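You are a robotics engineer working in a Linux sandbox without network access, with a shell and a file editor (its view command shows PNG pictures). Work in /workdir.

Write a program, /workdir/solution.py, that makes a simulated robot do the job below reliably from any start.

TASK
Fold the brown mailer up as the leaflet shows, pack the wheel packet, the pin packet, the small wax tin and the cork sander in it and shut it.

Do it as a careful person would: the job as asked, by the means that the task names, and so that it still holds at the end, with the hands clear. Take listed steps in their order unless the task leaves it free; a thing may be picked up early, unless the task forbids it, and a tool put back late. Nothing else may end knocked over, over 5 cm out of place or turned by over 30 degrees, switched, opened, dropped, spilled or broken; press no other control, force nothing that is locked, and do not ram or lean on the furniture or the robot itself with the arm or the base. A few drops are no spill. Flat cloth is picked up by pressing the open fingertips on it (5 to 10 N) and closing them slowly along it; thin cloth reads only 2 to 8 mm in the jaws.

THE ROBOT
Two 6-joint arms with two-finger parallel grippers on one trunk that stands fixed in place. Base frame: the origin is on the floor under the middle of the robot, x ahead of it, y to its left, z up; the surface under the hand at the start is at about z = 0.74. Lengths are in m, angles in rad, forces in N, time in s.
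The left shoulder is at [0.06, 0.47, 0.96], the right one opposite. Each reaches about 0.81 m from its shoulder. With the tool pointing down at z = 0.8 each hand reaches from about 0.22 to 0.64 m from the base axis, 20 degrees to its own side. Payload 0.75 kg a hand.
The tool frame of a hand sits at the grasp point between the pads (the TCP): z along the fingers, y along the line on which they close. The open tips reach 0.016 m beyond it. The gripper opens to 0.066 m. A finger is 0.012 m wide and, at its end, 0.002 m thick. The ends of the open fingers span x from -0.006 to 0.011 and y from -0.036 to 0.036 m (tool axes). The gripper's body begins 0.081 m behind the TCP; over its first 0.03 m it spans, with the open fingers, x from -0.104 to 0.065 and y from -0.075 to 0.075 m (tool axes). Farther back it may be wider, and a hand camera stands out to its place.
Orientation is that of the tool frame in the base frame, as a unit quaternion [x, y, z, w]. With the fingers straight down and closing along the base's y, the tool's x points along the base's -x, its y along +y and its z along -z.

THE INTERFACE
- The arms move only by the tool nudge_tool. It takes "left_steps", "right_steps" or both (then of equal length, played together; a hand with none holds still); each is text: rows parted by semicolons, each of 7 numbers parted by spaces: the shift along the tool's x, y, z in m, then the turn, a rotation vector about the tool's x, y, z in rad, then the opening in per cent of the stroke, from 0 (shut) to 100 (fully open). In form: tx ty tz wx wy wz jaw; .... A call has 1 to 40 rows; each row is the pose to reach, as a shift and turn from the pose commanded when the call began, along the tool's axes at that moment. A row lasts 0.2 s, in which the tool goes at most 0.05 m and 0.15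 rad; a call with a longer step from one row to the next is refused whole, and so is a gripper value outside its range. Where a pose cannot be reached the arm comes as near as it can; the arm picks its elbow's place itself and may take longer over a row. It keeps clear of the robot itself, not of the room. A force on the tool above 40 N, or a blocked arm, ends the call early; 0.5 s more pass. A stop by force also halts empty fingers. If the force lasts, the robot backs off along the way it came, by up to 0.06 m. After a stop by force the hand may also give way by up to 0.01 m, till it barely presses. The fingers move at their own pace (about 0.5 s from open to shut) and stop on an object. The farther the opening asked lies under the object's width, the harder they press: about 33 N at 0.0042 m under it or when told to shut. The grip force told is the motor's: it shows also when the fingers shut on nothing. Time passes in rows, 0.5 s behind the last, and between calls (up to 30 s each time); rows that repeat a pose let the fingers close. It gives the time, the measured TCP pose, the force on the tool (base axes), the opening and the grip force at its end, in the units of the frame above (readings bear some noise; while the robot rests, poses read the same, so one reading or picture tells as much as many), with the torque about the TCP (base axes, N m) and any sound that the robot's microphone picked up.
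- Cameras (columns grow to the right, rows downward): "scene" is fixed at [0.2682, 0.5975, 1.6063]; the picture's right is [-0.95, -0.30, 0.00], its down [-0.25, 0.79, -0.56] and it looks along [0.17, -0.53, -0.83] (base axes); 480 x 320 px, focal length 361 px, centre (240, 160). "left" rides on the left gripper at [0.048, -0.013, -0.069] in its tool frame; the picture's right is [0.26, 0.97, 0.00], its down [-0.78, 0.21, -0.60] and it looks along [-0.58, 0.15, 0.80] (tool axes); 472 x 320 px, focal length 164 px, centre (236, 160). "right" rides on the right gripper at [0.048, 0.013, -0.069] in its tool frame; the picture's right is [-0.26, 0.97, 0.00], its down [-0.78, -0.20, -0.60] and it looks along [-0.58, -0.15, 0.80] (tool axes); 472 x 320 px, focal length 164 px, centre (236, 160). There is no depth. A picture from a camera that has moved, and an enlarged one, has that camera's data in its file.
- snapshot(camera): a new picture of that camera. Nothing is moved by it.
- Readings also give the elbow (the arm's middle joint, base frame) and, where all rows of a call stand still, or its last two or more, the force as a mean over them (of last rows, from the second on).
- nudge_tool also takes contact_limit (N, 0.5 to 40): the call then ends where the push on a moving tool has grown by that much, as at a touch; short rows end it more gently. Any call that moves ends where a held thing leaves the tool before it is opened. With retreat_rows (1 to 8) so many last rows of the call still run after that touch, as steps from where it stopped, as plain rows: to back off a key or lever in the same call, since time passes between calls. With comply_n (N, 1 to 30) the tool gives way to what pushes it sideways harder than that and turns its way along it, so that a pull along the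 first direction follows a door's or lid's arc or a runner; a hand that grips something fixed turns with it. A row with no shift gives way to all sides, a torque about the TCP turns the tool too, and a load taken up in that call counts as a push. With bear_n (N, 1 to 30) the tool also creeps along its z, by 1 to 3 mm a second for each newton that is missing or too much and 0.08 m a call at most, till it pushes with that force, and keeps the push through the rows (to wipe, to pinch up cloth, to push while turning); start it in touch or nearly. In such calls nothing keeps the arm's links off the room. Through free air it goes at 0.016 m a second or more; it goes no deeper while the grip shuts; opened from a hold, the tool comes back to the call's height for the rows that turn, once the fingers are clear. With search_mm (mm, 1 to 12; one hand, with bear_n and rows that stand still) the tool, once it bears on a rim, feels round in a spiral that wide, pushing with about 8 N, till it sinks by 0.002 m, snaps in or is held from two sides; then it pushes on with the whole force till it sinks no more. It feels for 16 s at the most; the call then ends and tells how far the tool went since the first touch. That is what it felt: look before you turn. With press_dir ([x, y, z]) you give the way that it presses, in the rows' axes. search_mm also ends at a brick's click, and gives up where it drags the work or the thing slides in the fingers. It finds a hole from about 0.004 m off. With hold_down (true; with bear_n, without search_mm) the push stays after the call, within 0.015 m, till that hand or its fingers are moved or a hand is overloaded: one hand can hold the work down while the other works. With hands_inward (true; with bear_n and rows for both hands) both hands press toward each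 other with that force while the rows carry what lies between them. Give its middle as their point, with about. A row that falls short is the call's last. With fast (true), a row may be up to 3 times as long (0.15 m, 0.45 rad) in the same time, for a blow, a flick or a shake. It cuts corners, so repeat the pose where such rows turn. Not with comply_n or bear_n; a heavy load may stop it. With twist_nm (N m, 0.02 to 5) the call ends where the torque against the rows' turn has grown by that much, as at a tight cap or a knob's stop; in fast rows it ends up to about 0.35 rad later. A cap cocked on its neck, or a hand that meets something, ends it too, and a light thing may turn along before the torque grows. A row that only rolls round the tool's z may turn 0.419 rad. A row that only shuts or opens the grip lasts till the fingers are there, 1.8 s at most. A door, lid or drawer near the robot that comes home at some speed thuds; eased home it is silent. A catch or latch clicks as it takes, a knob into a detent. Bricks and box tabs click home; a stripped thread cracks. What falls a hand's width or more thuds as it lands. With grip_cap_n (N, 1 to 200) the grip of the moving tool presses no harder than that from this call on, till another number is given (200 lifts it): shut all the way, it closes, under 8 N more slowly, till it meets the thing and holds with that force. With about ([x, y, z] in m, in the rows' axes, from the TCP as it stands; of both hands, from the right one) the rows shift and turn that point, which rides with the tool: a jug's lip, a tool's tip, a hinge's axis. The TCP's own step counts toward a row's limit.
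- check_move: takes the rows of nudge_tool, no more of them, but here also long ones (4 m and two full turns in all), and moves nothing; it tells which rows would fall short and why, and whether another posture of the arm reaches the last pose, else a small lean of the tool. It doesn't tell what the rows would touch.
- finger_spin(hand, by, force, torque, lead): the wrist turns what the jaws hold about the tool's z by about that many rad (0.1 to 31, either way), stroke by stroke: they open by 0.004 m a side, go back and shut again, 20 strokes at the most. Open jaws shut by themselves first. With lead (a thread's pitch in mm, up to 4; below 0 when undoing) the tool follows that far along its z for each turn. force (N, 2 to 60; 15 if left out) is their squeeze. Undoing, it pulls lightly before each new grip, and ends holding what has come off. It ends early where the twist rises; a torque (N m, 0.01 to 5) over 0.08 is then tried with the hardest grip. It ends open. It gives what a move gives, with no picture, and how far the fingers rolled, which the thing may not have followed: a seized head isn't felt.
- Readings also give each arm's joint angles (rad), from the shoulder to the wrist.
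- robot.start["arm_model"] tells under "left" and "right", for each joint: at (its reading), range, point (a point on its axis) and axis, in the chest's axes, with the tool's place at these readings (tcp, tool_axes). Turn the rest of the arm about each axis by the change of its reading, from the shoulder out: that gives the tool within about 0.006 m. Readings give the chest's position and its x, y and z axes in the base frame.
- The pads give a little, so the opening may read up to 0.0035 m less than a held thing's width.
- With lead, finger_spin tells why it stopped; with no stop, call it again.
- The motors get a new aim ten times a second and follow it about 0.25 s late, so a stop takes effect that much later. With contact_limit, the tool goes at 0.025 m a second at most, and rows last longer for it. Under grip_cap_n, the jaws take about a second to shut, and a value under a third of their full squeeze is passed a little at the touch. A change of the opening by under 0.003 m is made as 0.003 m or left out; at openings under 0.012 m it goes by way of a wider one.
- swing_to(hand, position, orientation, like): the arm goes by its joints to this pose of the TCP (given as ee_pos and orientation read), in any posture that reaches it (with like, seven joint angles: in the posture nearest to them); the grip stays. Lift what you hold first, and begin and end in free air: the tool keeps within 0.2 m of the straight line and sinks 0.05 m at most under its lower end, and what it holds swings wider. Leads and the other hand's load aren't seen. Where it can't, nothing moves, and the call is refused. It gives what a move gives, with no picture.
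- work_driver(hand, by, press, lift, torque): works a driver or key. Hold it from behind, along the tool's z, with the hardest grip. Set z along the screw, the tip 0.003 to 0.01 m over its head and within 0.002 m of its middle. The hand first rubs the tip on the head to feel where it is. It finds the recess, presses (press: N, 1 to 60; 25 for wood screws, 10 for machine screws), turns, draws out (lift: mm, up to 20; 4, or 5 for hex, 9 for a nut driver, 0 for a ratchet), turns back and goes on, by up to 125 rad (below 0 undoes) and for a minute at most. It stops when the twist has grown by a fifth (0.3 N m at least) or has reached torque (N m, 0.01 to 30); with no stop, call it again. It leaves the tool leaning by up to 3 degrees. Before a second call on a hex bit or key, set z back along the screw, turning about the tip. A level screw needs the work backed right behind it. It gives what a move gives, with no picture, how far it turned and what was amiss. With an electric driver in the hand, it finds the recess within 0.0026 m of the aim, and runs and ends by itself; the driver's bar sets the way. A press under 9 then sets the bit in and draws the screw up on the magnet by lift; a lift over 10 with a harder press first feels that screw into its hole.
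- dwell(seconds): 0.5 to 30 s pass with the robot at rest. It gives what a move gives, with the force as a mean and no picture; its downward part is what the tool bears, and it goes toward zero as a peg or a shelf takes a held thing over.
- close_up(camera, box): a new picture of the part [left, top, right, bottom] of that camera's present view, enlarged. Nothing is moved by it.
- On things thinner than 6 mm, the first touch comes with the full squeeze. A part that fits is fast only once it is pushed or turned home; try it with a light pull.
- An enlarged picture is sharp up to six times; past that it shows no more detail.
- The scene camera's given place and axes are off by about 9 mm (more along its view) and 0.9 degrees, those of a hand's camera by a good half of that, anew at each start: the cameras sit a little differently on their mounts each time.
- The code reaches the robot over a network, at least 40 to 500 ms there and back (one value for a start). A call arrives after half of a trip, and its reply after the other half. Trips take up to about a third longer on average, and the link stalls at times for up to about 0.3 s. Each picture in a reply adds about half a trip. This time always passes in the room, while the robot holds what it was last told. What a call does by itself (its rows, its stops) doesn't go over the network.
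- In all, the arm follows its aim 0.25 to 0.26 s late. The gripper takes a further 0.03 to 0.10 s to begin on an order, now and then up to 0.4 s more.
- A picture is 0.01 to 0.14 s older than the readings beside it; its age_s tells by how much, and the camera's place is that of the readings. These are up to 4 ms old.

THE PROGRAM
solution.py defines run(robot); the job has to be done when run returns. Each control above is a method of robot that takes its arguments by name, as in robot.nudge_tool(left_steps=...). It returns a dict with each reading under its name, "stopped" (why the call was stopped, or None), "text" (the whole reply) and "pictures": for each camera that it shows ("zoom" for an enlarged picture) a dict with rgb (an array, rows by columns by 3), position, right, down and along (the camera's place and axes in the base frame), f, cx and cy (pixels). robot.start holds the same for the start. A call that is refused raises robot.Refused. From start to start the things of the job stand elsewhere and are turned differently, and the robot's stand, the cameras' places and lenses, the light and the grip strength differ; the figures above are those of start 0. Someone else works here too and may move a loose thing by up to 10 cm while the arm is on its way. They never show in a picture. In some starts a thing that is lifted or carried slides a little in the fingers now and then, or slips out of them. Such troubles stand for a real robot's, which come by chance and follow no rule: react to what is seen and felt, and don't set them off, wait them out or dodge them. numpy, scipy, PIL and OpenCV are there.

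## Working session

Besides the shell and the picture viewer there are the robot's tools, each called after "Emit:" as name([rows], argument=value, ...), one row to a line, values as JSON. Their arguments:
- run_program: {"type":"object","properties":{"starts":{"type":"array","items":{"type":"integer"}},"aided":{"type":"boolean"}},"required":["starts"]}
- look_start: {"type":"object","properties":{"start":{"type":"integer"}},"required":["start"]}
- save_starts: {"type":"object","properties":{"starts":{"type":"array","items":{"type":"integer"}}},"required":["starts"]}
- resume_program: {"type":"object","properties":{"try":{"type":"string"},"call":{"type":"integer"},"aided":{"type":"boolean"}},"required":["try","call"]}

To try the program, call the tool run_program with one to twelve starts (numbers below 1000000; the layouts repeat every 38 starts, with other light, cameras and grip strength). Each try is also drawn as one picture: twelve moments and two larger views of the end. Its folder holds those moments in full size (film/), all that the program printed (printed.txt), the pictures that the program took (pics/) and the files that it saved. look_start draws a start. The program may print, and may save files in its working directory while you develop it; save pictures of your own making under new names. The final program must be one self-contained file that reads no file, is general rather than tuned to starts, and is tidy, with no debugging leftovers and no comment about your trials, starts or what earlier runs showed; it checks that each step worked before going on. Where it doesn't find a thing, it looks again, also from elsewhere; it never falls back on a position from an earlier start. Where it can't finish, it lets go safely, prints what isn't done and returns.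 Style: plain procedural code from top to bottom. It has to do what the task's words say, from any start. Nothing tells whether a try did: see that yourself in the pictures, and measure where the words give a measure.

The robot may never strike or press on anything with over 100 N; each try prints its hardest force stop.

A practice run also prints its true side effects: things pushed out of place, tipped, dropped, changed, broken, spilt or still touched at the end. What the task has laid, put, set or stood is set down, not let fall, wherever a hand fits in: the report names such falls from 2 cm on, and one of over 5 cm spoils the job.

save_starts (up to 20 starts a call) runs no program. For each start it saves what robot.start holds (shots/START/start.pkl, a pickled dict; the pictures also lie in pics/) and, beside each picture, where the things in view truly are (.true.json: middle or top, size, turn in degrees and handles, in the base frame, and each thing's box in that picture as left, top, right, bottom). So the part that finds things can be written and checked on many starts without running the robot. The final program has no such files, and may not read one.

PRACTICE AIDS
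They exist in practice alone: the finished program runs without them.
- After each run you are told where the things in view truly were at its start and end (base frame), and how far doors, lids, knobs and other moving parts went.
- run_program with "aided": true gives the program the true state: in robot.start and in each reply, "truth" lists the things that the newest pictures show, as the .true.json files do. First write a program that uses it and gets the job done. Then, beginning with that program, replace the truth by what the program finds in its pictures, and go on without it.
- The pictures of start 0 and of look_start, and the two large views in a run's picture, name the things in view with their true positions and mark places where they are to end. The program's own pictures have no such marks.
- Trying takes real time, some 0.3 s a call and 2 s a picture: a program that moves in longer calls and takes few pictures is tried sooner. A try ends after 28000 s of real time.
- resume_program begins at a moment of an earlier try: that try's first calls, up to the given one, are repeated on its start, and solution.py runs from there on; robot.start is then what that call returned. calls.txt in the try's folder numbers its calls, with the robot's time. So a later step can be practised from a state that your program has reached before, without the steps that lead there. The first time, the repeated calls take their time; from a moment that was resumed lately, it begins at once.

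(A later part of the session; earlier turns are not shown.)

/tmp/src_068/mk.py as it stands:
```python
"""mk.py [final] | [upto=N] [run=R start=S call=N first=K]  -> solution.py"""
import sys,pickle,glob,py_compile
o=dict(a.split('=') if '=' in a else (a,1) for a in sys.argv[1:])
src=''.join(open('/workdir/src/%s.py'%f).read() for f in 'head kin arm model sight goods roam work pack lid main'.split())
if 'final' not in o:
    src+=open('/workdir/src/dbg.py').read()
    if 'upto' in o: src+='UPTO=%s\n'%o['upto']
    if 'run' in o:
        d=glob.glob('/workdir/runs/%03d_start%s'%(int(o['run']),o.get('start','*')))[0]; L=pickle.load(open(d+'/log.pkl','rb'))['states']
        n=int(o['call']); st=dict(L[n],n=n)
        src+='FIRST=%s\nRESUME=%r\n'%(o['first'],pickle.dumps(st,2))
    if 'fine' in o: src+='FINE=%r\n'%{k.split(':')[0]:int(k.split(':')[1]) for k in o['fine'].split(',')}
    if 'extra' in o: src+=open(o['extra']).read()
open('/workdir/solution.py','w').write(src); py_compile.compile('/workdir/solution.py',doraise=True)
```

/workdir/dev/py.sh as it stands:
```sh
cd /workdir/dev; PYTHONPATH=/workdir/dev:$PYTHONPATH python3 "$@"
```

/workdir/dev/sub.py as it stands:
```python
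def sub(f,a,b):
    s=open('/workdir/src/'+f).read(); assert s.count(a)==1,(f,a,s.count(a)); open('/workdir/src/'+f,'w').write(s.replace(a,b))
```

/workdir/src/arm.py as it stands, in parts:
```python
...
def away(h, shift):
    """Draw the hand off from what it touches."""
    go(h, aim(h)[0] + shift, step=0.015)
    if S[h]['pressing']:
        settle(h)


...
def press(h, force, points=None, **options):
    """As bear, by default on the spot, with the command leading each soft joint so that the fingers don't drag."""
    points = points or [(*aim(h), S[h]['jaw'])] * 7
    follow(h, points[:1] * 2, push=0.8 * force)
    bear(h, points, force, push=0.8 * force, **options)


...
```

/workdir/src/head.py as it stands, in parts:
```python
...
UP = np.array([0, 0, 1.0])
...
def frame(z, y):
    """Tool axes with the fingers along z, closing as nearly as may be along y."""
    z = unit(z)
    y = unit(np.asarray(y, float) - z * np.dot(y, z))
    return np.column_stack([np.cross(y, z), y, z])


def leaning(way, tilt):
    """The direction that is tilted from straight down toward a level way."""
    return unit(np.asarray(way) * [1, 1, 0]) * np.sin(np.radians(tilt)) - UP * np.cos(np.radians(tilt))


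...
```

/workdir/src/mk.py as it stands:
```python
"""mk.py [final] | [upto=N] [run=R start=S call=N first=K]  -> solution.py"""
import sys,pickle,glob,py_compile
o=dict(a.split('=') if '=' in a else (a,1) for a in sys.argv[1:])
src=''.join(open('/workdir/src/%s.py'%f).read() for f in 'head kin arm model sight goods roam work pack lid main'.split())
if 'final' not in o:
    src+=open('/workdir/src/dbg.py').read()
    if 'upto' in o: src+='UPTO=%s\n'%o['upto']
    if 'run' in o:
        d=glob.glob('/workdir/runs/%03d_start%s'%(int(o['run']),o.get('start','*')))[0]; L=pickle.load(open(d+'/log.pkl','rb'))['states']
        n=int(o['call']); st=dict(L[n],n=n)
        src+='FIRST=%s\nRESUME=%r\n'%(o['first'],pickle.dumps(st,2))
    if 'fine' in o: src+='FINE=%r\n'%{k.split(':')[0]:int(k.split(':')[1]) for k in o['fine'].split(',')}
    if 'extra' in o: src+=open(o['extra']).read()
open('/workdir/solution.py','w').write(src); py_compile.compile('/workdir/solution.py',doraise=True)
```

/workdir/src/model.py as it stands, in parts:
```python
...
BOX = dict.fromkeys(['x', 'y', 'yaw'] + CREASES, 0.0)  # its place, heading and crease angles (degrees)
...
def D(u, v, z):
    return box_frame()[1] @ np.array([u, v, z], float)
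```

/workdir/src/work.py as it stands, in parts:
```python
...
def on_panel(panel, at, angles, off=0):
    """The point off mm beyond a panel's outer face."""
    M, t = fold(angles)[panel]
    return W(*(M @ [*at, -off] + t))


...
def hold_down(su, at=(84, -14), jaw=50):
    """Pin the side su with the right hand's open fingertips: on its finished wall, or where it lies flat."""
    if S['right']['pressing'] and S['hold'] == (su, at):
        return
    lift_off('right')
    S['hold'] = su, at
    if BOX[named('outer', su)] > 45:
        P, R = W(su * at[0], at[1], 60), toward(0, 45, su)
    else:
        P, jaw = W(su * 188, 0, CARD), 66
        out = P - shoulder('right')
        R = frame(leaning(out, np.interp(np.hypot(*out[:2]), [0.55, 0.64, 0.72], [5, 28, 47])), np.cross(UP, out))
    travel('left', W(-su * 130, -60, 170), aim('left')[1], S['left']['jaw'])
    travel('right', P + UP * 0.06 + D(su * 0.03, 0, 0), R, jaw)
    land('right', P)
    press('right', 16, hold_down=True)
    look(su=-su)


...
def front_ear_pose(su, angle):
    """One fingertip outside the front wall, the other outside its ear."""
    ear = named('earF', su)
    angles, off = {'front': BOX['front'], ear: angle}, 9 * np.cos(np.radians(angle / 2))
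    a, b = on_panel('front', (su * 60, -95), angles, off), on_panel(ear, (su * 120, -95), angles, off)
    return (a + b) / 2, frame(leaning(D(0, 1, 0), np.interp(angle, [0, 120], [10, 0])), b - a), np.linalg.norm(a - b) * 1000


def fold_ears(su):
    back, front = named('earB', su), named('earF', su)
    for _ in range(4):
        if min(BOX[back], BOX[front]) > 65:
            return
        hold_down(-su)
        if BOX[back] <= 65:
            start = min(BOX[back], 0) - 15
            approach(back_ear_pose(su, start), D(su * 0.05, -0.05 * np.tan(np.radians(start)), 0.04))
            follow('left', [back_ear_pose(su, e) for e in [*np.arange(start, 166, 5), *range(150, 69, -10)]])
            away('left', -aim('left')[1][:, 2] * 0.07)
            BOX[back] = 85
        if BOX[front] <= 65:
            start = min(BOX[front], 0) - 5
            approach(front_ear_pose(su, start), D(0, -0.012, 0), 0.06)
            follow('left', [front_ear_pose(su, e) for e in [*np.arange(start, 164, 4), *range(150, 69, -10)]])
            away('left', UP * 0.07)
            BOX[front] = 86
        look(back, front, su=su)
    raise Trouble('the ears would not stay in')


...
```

```bash
cd /workdir; cat > /tmp/e.py <<'EOF'
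from sub import sub
sub('work.py','''    angles, off = {'front': BOX['front'], ear: angle}, 9 * np.cos(np.radians(angle / 2))
    a, b = on_panel('front', (su * 60, -95), angles, off), on_panel(ear, (su * 120, -95), angles, off)
    return (a + b) / 2, frame(leaning(D(0, 1, 0), np.interp(angle, [0, 120], [10, 0])), b - a), np.linalg.norm(a - b) * 1000
''','''    angles, off = {'front': BOX['front'], ear: angle}, 9 * np.cos(np.radians(angle / 2))
    a = on_panel('front', (su * np.interp(angle, [60, 115], [75, 51]), -86), angles, 1.4 * off)
    b = on_panel(ear, (su * 131, -86), angles, off)
    return (a + b) / 2, frame(leaning(D(0, 1, 0), np.interp(angle, [0, 120], [12, 0])), b - a), np.linalg.norm(a - b) * 1000
''')
sub('work.py',"for e in [*np.arange(start, 164, 4), *range(150, 69, -10)]])\n            away('left', UP * 0.07)","for e in [*np.arange(start, 167, 4), *range(150, 69, -10)]])\n            away('left', UP * 0.07)")
sub('work.py',"press('right', 16, hold_down=True)","press('right', 20 if jaw == 66 else 16, hold_down=True)")
EOF
dev/py.sh /tmp/e.py; python3 src/mk.py upto=10; HIT=1 python3 src/mock.py 36 2>&1 | tail -32 | cut -c1-170
```

```text
   412 left finish_side>squeeze_side f-/outerL=0 f-/topL=0 f-/innerL=3 f-/earFL=3 f-/earBL=0 f+/innerL=0 [0.5 0.4 0.8] [ 0.1  0.5  2.3  2.7  0.5 -0.1]
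   415 left finish_side>squeeze_side f-/outerL=0 f-/topL=0 f+/innerL=0 f-/earFL=0 f-/earBL=0 f+/topL=0 [0.5 0.4 0.8] [0.  0.5 2.3 2.3 0.7 0.4]
   416 left finish_side>squeeze_side>press f-/outerL=0 f-/topL=0 f+/innerL=0 f-/earFL=0 f-/earBL=0 [0.5 0.4 0.8] [0.  0.6 2.3 2.3 0.6 0.4]
   417 left finish_side>squeeze_side>press>bear f-/outerL=0 f-/topL=0 f+/innerL=0 f-/earFL=0 f-/earBL=0 f-/innerL=0 [0.5 0.4 0.8] [ 0.2  0.5  2.3  2.7  0.4 -0.1]
   418 left finish_side>squeeze_side>press f-/outerL=0 f-/topL=0 f-/innerL=0 f-/earFL=0 f-/earBL=0 [0.5 0.4 0.8] [ 0.2  0.5  2.3  2.7  0.4 -0.1]
   419 left finish_side>squeeze_side>press>bear f-/outerL=0 f-/topL=0 f-/innerL=0 f-/earFL=0 f-/earBL=0 rail/front=2 [0.5 0.4 0.8] [0.  0.6 2.3 2.3 0.6 0.4]
   421 left finish_side>squeeze_side>press>bear f-/outerL=0 f-/topL=0 f-/innerL=0 f-/earFL=0 f-/earBL=0 [0.5 0.4 0.8] [ 0.2  0.5  2.3  2.7  0.4 -0.1]
   422 left finish_side>squeeze_side>press rail/front=4 f-/outerL=0 f-/topL=0 f-/innerL=0 f-/earFL=0 f-/earBL=0 [0.5 0.4 0.8] [ 0.2  0.5  2.3  2.7  0.4 -0.1]
   423 left finish_side>squeeze_side>press>bear rail/front=0 f-/outerL=0 f-/topL=0 f-/innerL=0 f-/earFL=0 f-/earBL=0 [0.5 0.4 0.8] [0.  0.6 2.3 2.3 0.6 0.4]
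   424 left finish_side>squeeze_side>press rail/front=2 f-/outerL=0 f-/topL=0 f-/innerL=0 f-/earFL=0 f-/earBL=0 [0.5 0.4 0.8] [0.  0.6 2.3 2.3 0.6 0.4]
   425 left finish_side>squeeze_side>press>bear rail/front=2 f-/outerL=0 f-/topL=0 f-/innerL=0 f-/earFL=0 f-/earBL=0 [0.5 0.4 0.8] [ 0.2  0.5  2.3  2.7  0.4 -0.1]
   426 left finish_side>squeeze_side>press rail/front=3 f-/outerL=0 f-/topL=0 f-/innerL=0 f-/earFL=0 f-/earBL=0 [0.5 0.4 0.8] [ 0.2  0.5  2.3  2.7  0.4 -0.1]
   428 left finish_side>squeeze_side>press rail/front=1 f-/outerL=0 f-/topL=0 f-/innerL=0 f-/earFL=0 f-/earBL=0 [0.5 0.4 0.8] [0.  0.6 2.3 2.3 0.6 0.4]
   429 left finish_side>squeeze_side>press>bear rail/front=1 f-/outerL=0 f-/topL=0 f-/innerL=0 f-/earFL=0 f-/earBL=0 [0.5 0.4 0.8] [ 0.2  0.5  2.3  2.7  0.4 -0.1]
   521 left fold_ears>approach>go f-/earBR=2 [0.4 0.4 0.8] [-0.2  0.6  2.1  0.8  1.   0.5]
   522 left fold_ears f-/earBR=2 f+/earBR=3 [0.4 0.3 0.8] [0.3 0.7 1.6 0.4 1.4 0.4]
   529 left fold_ears>approach>go f-/front=4 [0.5 0.3 0.8] [0.3 0.7 1.4 0.  1.2 0.1]
   530 left fold_ears f-/front=0 [0.5 0.3 0.8] [ 0.4  0.6  1.7 -0.   0.9  1.6]
   588 left finish_side>roll_side f+/earBR=3 [0.4 0.3 0.8] [0.4 0.8 1.4 0.1 1.7 0.1]
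   589 left finish_side>squeeze_side f+/outerR=0 f+/topR=0 f+/earBR=0 f+/innerR=3 f+/earFR=3 [0.4 0.3 0.8] [ 0.4  0.9  1.4 -0.   1.7  0.3]
   591 left finish_side>squeeze_side f+/outerR=0 f+/topR=0 f+/innerR=3 f+/earBR=0 f-/innerR=0 [0.4 0.3 0.8] [ 0.4  0.8  1.4 -0.   1.7  0.2]
   594 left finish_side>squeeze_side f+/outerR=0 f+/topR=0 f+/innerR=0 f+/earFR=0 f+/earBR=0 f-/innerR=0 f-/topR=0 [0.4 0.3 0.8] [0.3 0.9 1.3 0.1 1.8 0. ]
   595 left finish_side>squeeze_side>press f+/outerR=0 f-/topR=0 f-/innerR=0 f+/earFR=0 f+/earBR=0 [0.4 0.3 0.8] [0.3 0.9 1.3 0.1 1.8 0. ]
   596 left finish_side>squeeze_side>press>bear f+/outerR=0 f-/topR=0 f-/innerR=0 f+/earFR=0 f+/earBR=0 f+/topR=0 f+/innerR=0 [0.4 0.3 0.8] [ 0.4  0.9  1.4 -0.   1.7  0.2
   597 left finish_side>squeeze_side>press f+/outerR=0 f+/topR=0 f+/innerR=0 f+/earFR=0 f+/earBR=0 [0.4 0.3 0.8] [ 0.4  0.9  1.4 -0.   1.6  0.2]
   598 left finish_side>squeeze_side>press>bear f+/outerR=0 f+/topR=0 f+/innerR=0 f+/earFR=0 f+/earBR=0 f-/innerR=0 rail/topR=0 f-/topR=0 rail/earFR=1 [0.4 0.3 0.8] [0.3 
   602 left finish_side>squeeze_side>press>bear table f+/outerR=0 f+/topR=0 f+/innerR=0 f+/earFR=0 f+/earBR=0 f-/innerR=0 rail/topR=0 f-/topR=0 rail/earFR=0 [0.4 0.3 0.8]
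   603 left finish_side>squeeze_side>press f+/outerR=0 f-/topR=0 f-/innerR=0 f+/earFR=1 f+/earBR=0 [0.4 0.3 0.8] [0.3 0.9 1.3 0.1 1.8 0. ]
   604 left finish_side>squeeze_side>press>bear f+/outerR=0 f-/topR=0 f-/innerR=0 f+/earFR=0 f+/earBR=0 rail/topR=0 f+/topR=0 f+/innerR=0 [0.4 0.3 0.8] [ 0.4  0.9  1.4 -0
   606 left finish_side>squeeze_side>press>bear table f+/outerR=0 f+/topR=0 f+/innerR=0 f+/earFR=0 f+/earBR=0 f-/innerR=0 f-/topR=0 rail/earFR=0 motor/front=5 [0.4 0.3 0.
   The mailer is folded, packed and shut.
ok 36 662 calls 74 pics 1195 s 10 cpu
```

```bash
cd /workdir && wc -l src/*.py && ls runs 2>/dev/null | tail -5; ls
```

```text
  206 src/arm.py
   95 src/dbg.py
   50 src/goods.py
   56 src/head.py
   52 src/kin.py
  138 src/lid.py
   67 src/main.py
   14 src/mk.py
  107 src/mock.py
   64 src/model.py
  123 src/pack.py
  218 src/roam.py
  200 src/sight.py
  404 src/work.py
 1794 total
075_start28
076_start26
076_start36
076_start7
076_start9
__pycache__
dev
pics
runs
shots
solution.py
src
start0
```

```bash
cd /workdir && cat src/head.py src/kin.py src/arm.py src/model.py
```

```text
"""Fold the roll-end mailer, pack the four goods in it and shut it.

Both arms are first calibrated on the flat blank. From then on a model of the mailer is fitted to the left hand's
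pictures after each move. The left hand folds; the right one holds the mailer down and fetches the goods.
"""
import re

import cv2
import numpy as np
from scipy.ndimage import map_coordinates
from scipy.spatial import cKDTree
from scipy.spatial.transform import Rotation as Rot

UP = np.array([0, 0, 1.0])
S = {}  # what is known of the robot


class Trouble(Exception):
    pass


def unit(v):
    v = np.asarray(v, float)
    return v / np.linalg.norm(v)


def rotv(v):
    return cv2.Rodrigues(np.asarray(v, float).reshape(3, 1))[0]


def yawed(degrees):
    return rotv(UP * np.radians(degrees))


def turn_of(R):
    return Rot.from_matrix(R).as_rotvec()


def frame(z, y):
    """Tool axes with the fingers along z, closing as nearly as may be along y."""
    z = unit(z)
    y = unit(np.asarray(y, float) - z * np.dot(y, z))
    return np.column_stack([np.cross(y, z), y, z])


def leaning(way, tilt):
    """The direction that is tilted from straight down toward a level way."""
    return unit(np.asarray(way) * [1, 1, 0]) * np.sin(np.radians(tilt)) - UP * np.cos(np.radians(tilt))


def stages(table, n):
    """The rows of a table from its second on, with n steps from each to the next."""
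    table = np.array(table, float)
    return [a + (b - a) * k / n for a, b in zip(table, table[1:]) for k in range(1, n + 1)]


# ---------------------------------------------------------------- the arms



SIDE = {'left': 1, 'right': -1}
UPPER, FORE, HAND, BEND = 0.3059, 0.2999, 0.1999, 0.1962


def shoulder(h):
    return np.array([0.06, 0.47 * SIDE[h], 0.96])


def joints(h, p, R):
    """Joint angles (six) for a TCP pose, or None when the wrist is out of reach."""
    w = p - HAND * R[:, 2] - shoulder(h)
    d = np.linalg.norm(w)
    if not 0.1 < d < UPPER + FORE - 0.001:
        return None
    az = np.arctan2(w[1], w[0])
    line = np.arctan2(np.hypot(w[0], w[1]), w[2])
    upper = line - np.arccos((UPPER ** 2 + d * d - FORE ** 2) / (2 * UPPER * d))
    fore = line + np.arccos((FORE ** 2 + d * d - UPPER ** 2) / (2 * FORE * d))
    M = (rotv([0, 0, az]) @ rotv([0, fore, 0])).T @ R
    roll, pitch, spin = np.arctan2(M[1, 2], M[0, 2]), np.arccos(np.clip(M[2, 2], -1, 1)), np.arctan2(M[2, 1], -M[2, 0])
    k = -SIDE[h]
    return np.array([k * az, upper - BEND, fore - upper + BEND, k * roll, pitch, k * spin])


def pose_of(h, q):
    k = -SIDE[h]
    A = rotv([0, 0, k * q[0]])
    F = A @ rotv([0, q[1] + q[2], 0])
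    R = F @ rotv([0, 0, k * q[3]]) @ rotv([0, q[4], 0]) @ rotv([0, 0, k * q[5]])
    return shoulder(h) + UPPER * (A @ rotv([0, q[1] + BEND, 0]))[:, 2] + FORE * F[:, 2] + HAND * R[:, 2], R


def jacobian(h, q):
    """Rows: TCP shift and turn (base axes) for a turn of each joint."""
    p, R = pose_of(h, q)
    J = np.zeros((6, 6))
    for j in range(6):
        p1, R1 = pose_of(h, q + 1e-6 * np.eye(6)[j])
        M = R1 @ R.T
        J[:, j] = np.r_[p1 - p, M[2, 1], M[0, 2], M[1, 0]] / 1e-6
    return J


def weight(q):
    """Gravity's moment on the shoulder, in kg m."""
    return 0.741 * np.sin(q[1] + BEND) + 0.453 * np.sin(q[1] + q[2]) + 0.09 * np.sin(q[1] + q[2] + q[4] * np.cos(q[3]))


TIP = np.array([0.0025, 0, 0.016])
STIFF = np.array([250.0, 265, 227, 30, 100, 30])  # of the joints, in N m per rad
STROKE = 0.066


def note_readings(reply):
    for h in SIDE:
        if h + '_ee_pos' in reply:
            a = S[h]
            a['p'] = np.array(reply[h + '_ee_pos'])
            a['R'] = Rot.from_quat(reply[h + '_orientation']).as_matrix()
            a['q'] = np.delete(reply[h + '_joint angles'], 2)
            a['q'][:3] += np.linalg.lstsq(jacobian(h, a['q'])[:3, :3], a['p'] - pose_of(h, a['q'])[0], rcond=0.05)[0]
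            a['f'] = np.array(reply.get(h + '_mean force', reply[h + '_ft_force']))
            a['gap'] = reply[h + '_finger_gap']
    return reply


def call(name, **args):
    try:
        reply = getattr(S['robot'], name)(**args)
    except S['robot'].Refused as refusal:
        raise Trouble('%s was refused: %s' % (name, refusal))
    S['clicks'] += sum(row.count('click') for row in reply['text'].split('\n') if row.startswith('heard'))
    return note_readings(reply)


def tip_pose(h, q):
    """Where the fingertips truly are at these joint readings."""
    p, R = pose_of(h, q + S[h]['off'])
    return p + R @ TIP, R


def tip(h):
    return tip_pose(h, S[h]['q'])[0]


def finger(h, way):
    """The tip of the finger that lies toward this way."""
    P, R = tip_pose(h, S[h]['q'])
    return P + R[:, 1] * np.sign(R[:, 1] @ way) * S[h]['gap'] / 2


def aim(h):
    return tip_pose(h, S[h]['want'])


def reading_for(h, P, R):
    q = joints(h, P - R @ TIP, R)
    return None if q is None else q - S[h]['off']


def easy(h, P, R):
    """Whether the arm takes this pose well inside its joints' ranges."""
    q = reading_for(h, P, R)
    return q is not None and 0.3 < q[4] < 2.1 and abs(q[3]) < 2.7 and abs(q[5]) < 2.9 and q[1] < 1.15 and 0.4 < q[2] < 2.68


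def handy(h, P, z, y):
    """Tool axes along z and y, turned the way round that twists the wrist less."""
    ways = [frame(z, y), frame(z, -y)]
    twists = [reading_for(h, P, R) for R in ways]
    return ways[int(np.argmin([9 if q is None else abs(q[5]) for q in twists]))]


def lag(h, q, way):
    """How far the command must lead each joint as it moves this way (-1 to 1) against its friction."""
    load, trim = weight(q), S[h]['trim']
    friction = np.array([0.003, 0.003 + 0.019 * load, 0.007, 0.003, 0.005, 0.003])
    return way * friction + np.array([0, -0.026 * load, -0.004, 0, 0, 0]) + np.where(way > 0, trim[0], trim[1]) * np.abs(way)


def settle(h):
    """Command the pose that the arm reads, so that the command is known again."""
    a = S[h]
    a['cmd'], a['want'], a['pressing'] = (a['p'], a['R']), a['q'].copy(), False
    call('swing_to', hand=h, position=a['p'].tolist(), orientation=Rot.from_matrix(a['R']).as_quat().tolist())


def spaced(p, R, points, step, turn):
    """The way from a pose straight through points, each (place, axes, opening in mm), in steps of at most this size."""
    steps = []
    for p1, R1, jaw in points:
        w = turn_of(R.T @ R1)
        n = max(1, int(np.ceil(max(np.linalg.norm(p1 - p) / step, np.linalg.norm(w) / turn) - 1e-6)))
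        steps += [(p + (p1 - p) * k / n, R @ rotv(w * k / n), jaw) for k in range(1, n + 1)]
        p, R = p1, R1
    return steps


def line(h, points, step=0.03, turn=0.1):
    """Joint rows that take the fingertips straight through the points."""
    rows = [(reading_for(h, P, R), jaw) for P, R, jaw in spaced(*aim(h), points, step, turn)]
    if any(q is None for q, _ in rows):
        raise Trouble('the %s arm cannot reach %s' % (h, np.round(points[-1][0], 3)))
    return rows


def sweep(h, q0, q1):
    """Joint angles on the way from q0 to q1, all turning evenly."""
    n = int(max(np.abs(q1 - q0).max() / 0.1, np.abs((q1 - q0)[[1, 2, 4]].sum()) / 0.1,
                np.linalg.norm(pose_of(h, q1)[0] - pose_of(h, q0)[0]) / 0.035)) + 1
    return stages([q0, q1], n)


def percent(jaw):
    return np.clip(jaw / 10 / STROKE, 0, 100)


def play(h, rows, holding=False, learn=False, push=0, **options):
    """Play joint rows. Where the robot stops because a thing leaves the fingers, go on; or, if it was to be held, give False."""
    a = S[h]
    start, last, steps, stops = a['q'], a['q'], [], 0
    for q, jaw in rows:
        a['way'], last = np.clip(a['way'] + (q - last) / 0.0015, -1, 1), q
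        steps.append((*pose_of(h, q + lag(h, q, a['way']) - (jacobian(h, q)[2] * push / STIFF if push else 0)), jaw))
    while steps:
        (p0, R0), steps = a['cmd'], spaced(*a['cmd'], steps, 0.048, 0.145)
        turns = [turn_of(R0.T @ R) for _, R, _ in steps[:40]]
        n = next((k for k, w in enumerate(turns) if np.linalg.norm(w) > 2.8), len(turns))
        text = ';'.join(' '.join('%.6f' % x for x in [*(R0.T @ (p - p0)), *w, percent(jaw)]) for (p, _, jaw), w in zip(steps[:n], turns))
        a['cmd'], a['jaw'] = steps[n - 1][:2], steps[n - 1][2]
        reply = call('nudge_tool', **{h + '_steps': text}, **options)
        if reply['stopped'] or 'out of reach' in reply['text']:
            settle(h)
            stops += 1
            if 'left the tool' not in str(reply['stopped']) or stops > 12:
                raise Trouble(reply['stopped'] or 'a move of the %s arm fell short' % h)
            if holding:
                return False
            n = min(int(re.search(r'row (\d+)', reply['stopped'])[1]), len(steps) - 1)
        steps = steps[n:]
    a['want'] = rows[-1][0]
    if learn:
        moved = (np.abs(a['way']) > 0.99) & ((a['q'] - start) * a['way'] > 0.004)
        miss = np.clip(a['want'] - a['q'], -0.01, 0.01) * moved
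        a['trim'] += 0.6 * np.array([miss * (a['way'] > 0), miss * (a['way'] < 0)])
    return True


def follow(h, points, step=0.03, turn=0.1, **options):
    return play(h, line(h, points, step, turn), **options)


def go(h, P, R=None, jaw=None, **options):
    follow(h, [(P, aim(h)[1] if R is None else R, S[h]['jaw'] if jaw is None else jaw)], **options)


def away(h, shift):
    """Draw the hand off from what it touches."""
    go(h, aim(h)[0] + shift, step=0.015)
    if S[h]['pressing']:
        settle(h)


def bear(h, points, force, **options):
    """Follow the points while pushing straight down with this force."""
    S[h]['pressing'] = True
    return follow(h, points, holding=True, bear_n=force, press_dir=(S[h]['cmd'][1].T @ -UP).tolist(), **options)


def press(h, force, points=None, **options):
    """As bear, by default on the spot, with the command leading each soft joint so that the fingers don't drag."""
    points = points or [(*aim(h), S[h]['jaw'])] * 7
    follow(h, points[:1] * 2, push=0.8 * force)
    bear(h, points, force, push=0.8 * force, **options)


def land(h, P, force=4):
    """Lower the fingertips onto whatever lies at P until they press lightly."""
    go(h, P + UP * 0.018, step=0.015, learn=True)
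    go(h, P + UP * 0.006, step=0.006, learn=True)
    free = S[h]['f'][2]
    for z in np.arange(0.0045, -0.012, -0.0015):
        go(h, P + UP * z)
        if S[h]['f'][2] - free > force:
            return
    raise Trouble('the %s hand felt nothing where the mailer should be' % h)


def grip(h, jaw, force=200):
    """Move only the fingers; gives the gap in mm at which they come to rest."""
    S[h]['jaw'] = jaw
    for _ in range(4):
        gap = S[h]['gap']
        call('nudge_tool', **{h + '_steps': '0 0 0 0 0 0 %.1f' % percent(jaw)}, grip_cap_n=force)
        if abs(S[h]['gap'] - gap) < 0.001 or abs(S[h]['gap'] - jaw / 1000) < 0.001:
            break
    return S[h]['gap'] * 1000


def begin(robot):
    S.update(robot=robot, clicks=0, edge=0.1)
    for h in SIDE:
        S[h] = dict(off=np.zeros(6), mount=np.zeros(6), way=np.zeros(6), trim=np.zeros((2, 6)), casts=[])
    note_readings(robot.start)
    for h in SIDE:
        a, picture = S[h], robot.start['pictures'][h]
        a['lens'] = a['R'].T @ (picture['position'] - a['p'])
        a['ray'] = a['R'].T @ unit(picture['along'] - 0.36 * picture['down'])  # passes just clear of the fingers
    call('dwell', seconds=0.5)
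    for h in SIDE:
        settle(h)
        S[h]['jaw'] = S[h]['gap'] * 1000


# ---------------------------------------------------------------- the mailer

# The blank, in mm: u to the right, v toward the lid. Each panel: parent, a point on its crease, crease direction, outline.
CARD = 3.0
TABLE = 0.74


def mirrored(half):
    return half + [(-u, v) for u, v in half[::-1]]


PANELS = {
    'base': (None, None, None, mirrored([(93.3, -56.5), (93.3, 56.5)])),
    'front': ('base', (0, -56.5), (-1, 0), mirrored([(4.2, -104.6), (8.8, -108.6), (11, -114.8), (89.9, -114.8), (89.9, -56.5)])),
    'back': ('base', (0, 56.5), (1, 0), mirrored([(89.9, 56.5), (89.9, 114.4)])),
    'lid': ('back', (0, 114.4), (1, 0), mirrored([(82.2, 114.4), (82.2, 224.6)])),
    'flap': ('lid', (0, 224.3), (1, 0), mirrored([(77.3, 224.6), (77.2, 254.2), (75.5, 262.9), (70.7, 270.4), (62.7, 275.2), (55, 276.7)])),
}
EAR = [(89.9, 59.6), (137.8, 59.7), (141.8, 63.7), (141.8, 96.7), (117.6, 110.6), (89.9, 112.5)]
for tag, sign in (('R', 1), ('L', -1)):
    for name, parent, crease, outline in (
            ('outer', 'base', 93.3, [(93.3, -56.9), (99, -57.8), (151.3, -57.8), (151.3, 57.8), (99, 57.8), (93.3, 56.9)]),
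            ('top', 'outer' + tag, 151.3, [(151.3, -53.7), (158, -53.5), (158, 53.5), (151.3, 53.7)]),
            ('inner', 'top' + tag, 158, [(158, -53.5), (213.5, -50.6), (213.5, 50.6), (158, 53.5)]),
            ('earF', 'front', 89.9, [(u, -v) for u, v in EAR[::-1]]),
            ('earB', 'back', 89.9, EAR),
            ('wing', 'lid', 81.9, [(82.2, 117.5), (91.2, 119), (98.8, 123), (106.5, 129.3), (114.6, 138.8), (123.3, 150.9),
                                   (130.4, 163.7), (130.4, 200.8), (82.2, 217.6)])):
        PANELS[name + tag] = (parent, (sign * crease, 0), (0, -sign), [(sign * u, v) for u, v in outline[::sign]])
CREASES = list(PANELS)[1:]
BOX = dict.fromkeys(['x', 'y', 'yaw'] + CREASES, 0.0)  # its place, heading and crease angles (degrees)
LOCKED = set()  # the creases that tabs hold square


def fold(angles):
    """Each panel's rotation and offset in the mailer's frame, for crease angles in degrees."""
    out = {}
    for name, (parent, at, axis, _) in PANELS.items():
        if parent is None:
            out[name] = np.eye(3), np.zeros(3)
            continue
        R0, t0 = out[parent]
        c, s = np.cos(np.radians(angles.get(name, 0))), np.sin(np.radians(angles.get(name, 0)))
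        x, y = axis
        R = np.array([[c + x * x * (1 - c), 0, y * s], [0, c + y * y * (1 - c), -x * s], [-y * s, x * s, c]])
        p = np.array([at[0], at[1], CARD / 2])
        out[name] = R0 @ R, t0 + R0 @ (p - R @ p)
    return out


def box_frame():
    return np.array([BOX['x'], BOX['y'], TABLE]), yawed(BOX['yaw'])


def W(u, v, z):
    """A point of the mailer's frame, given in mm, in the base frame."""
    c, B = box_frame()
    return c + B @ np.array([u, v, z]) / 1000


def D(u, v, z):
    return box_frame()[1] @ np.array([u, v, z], float)
```

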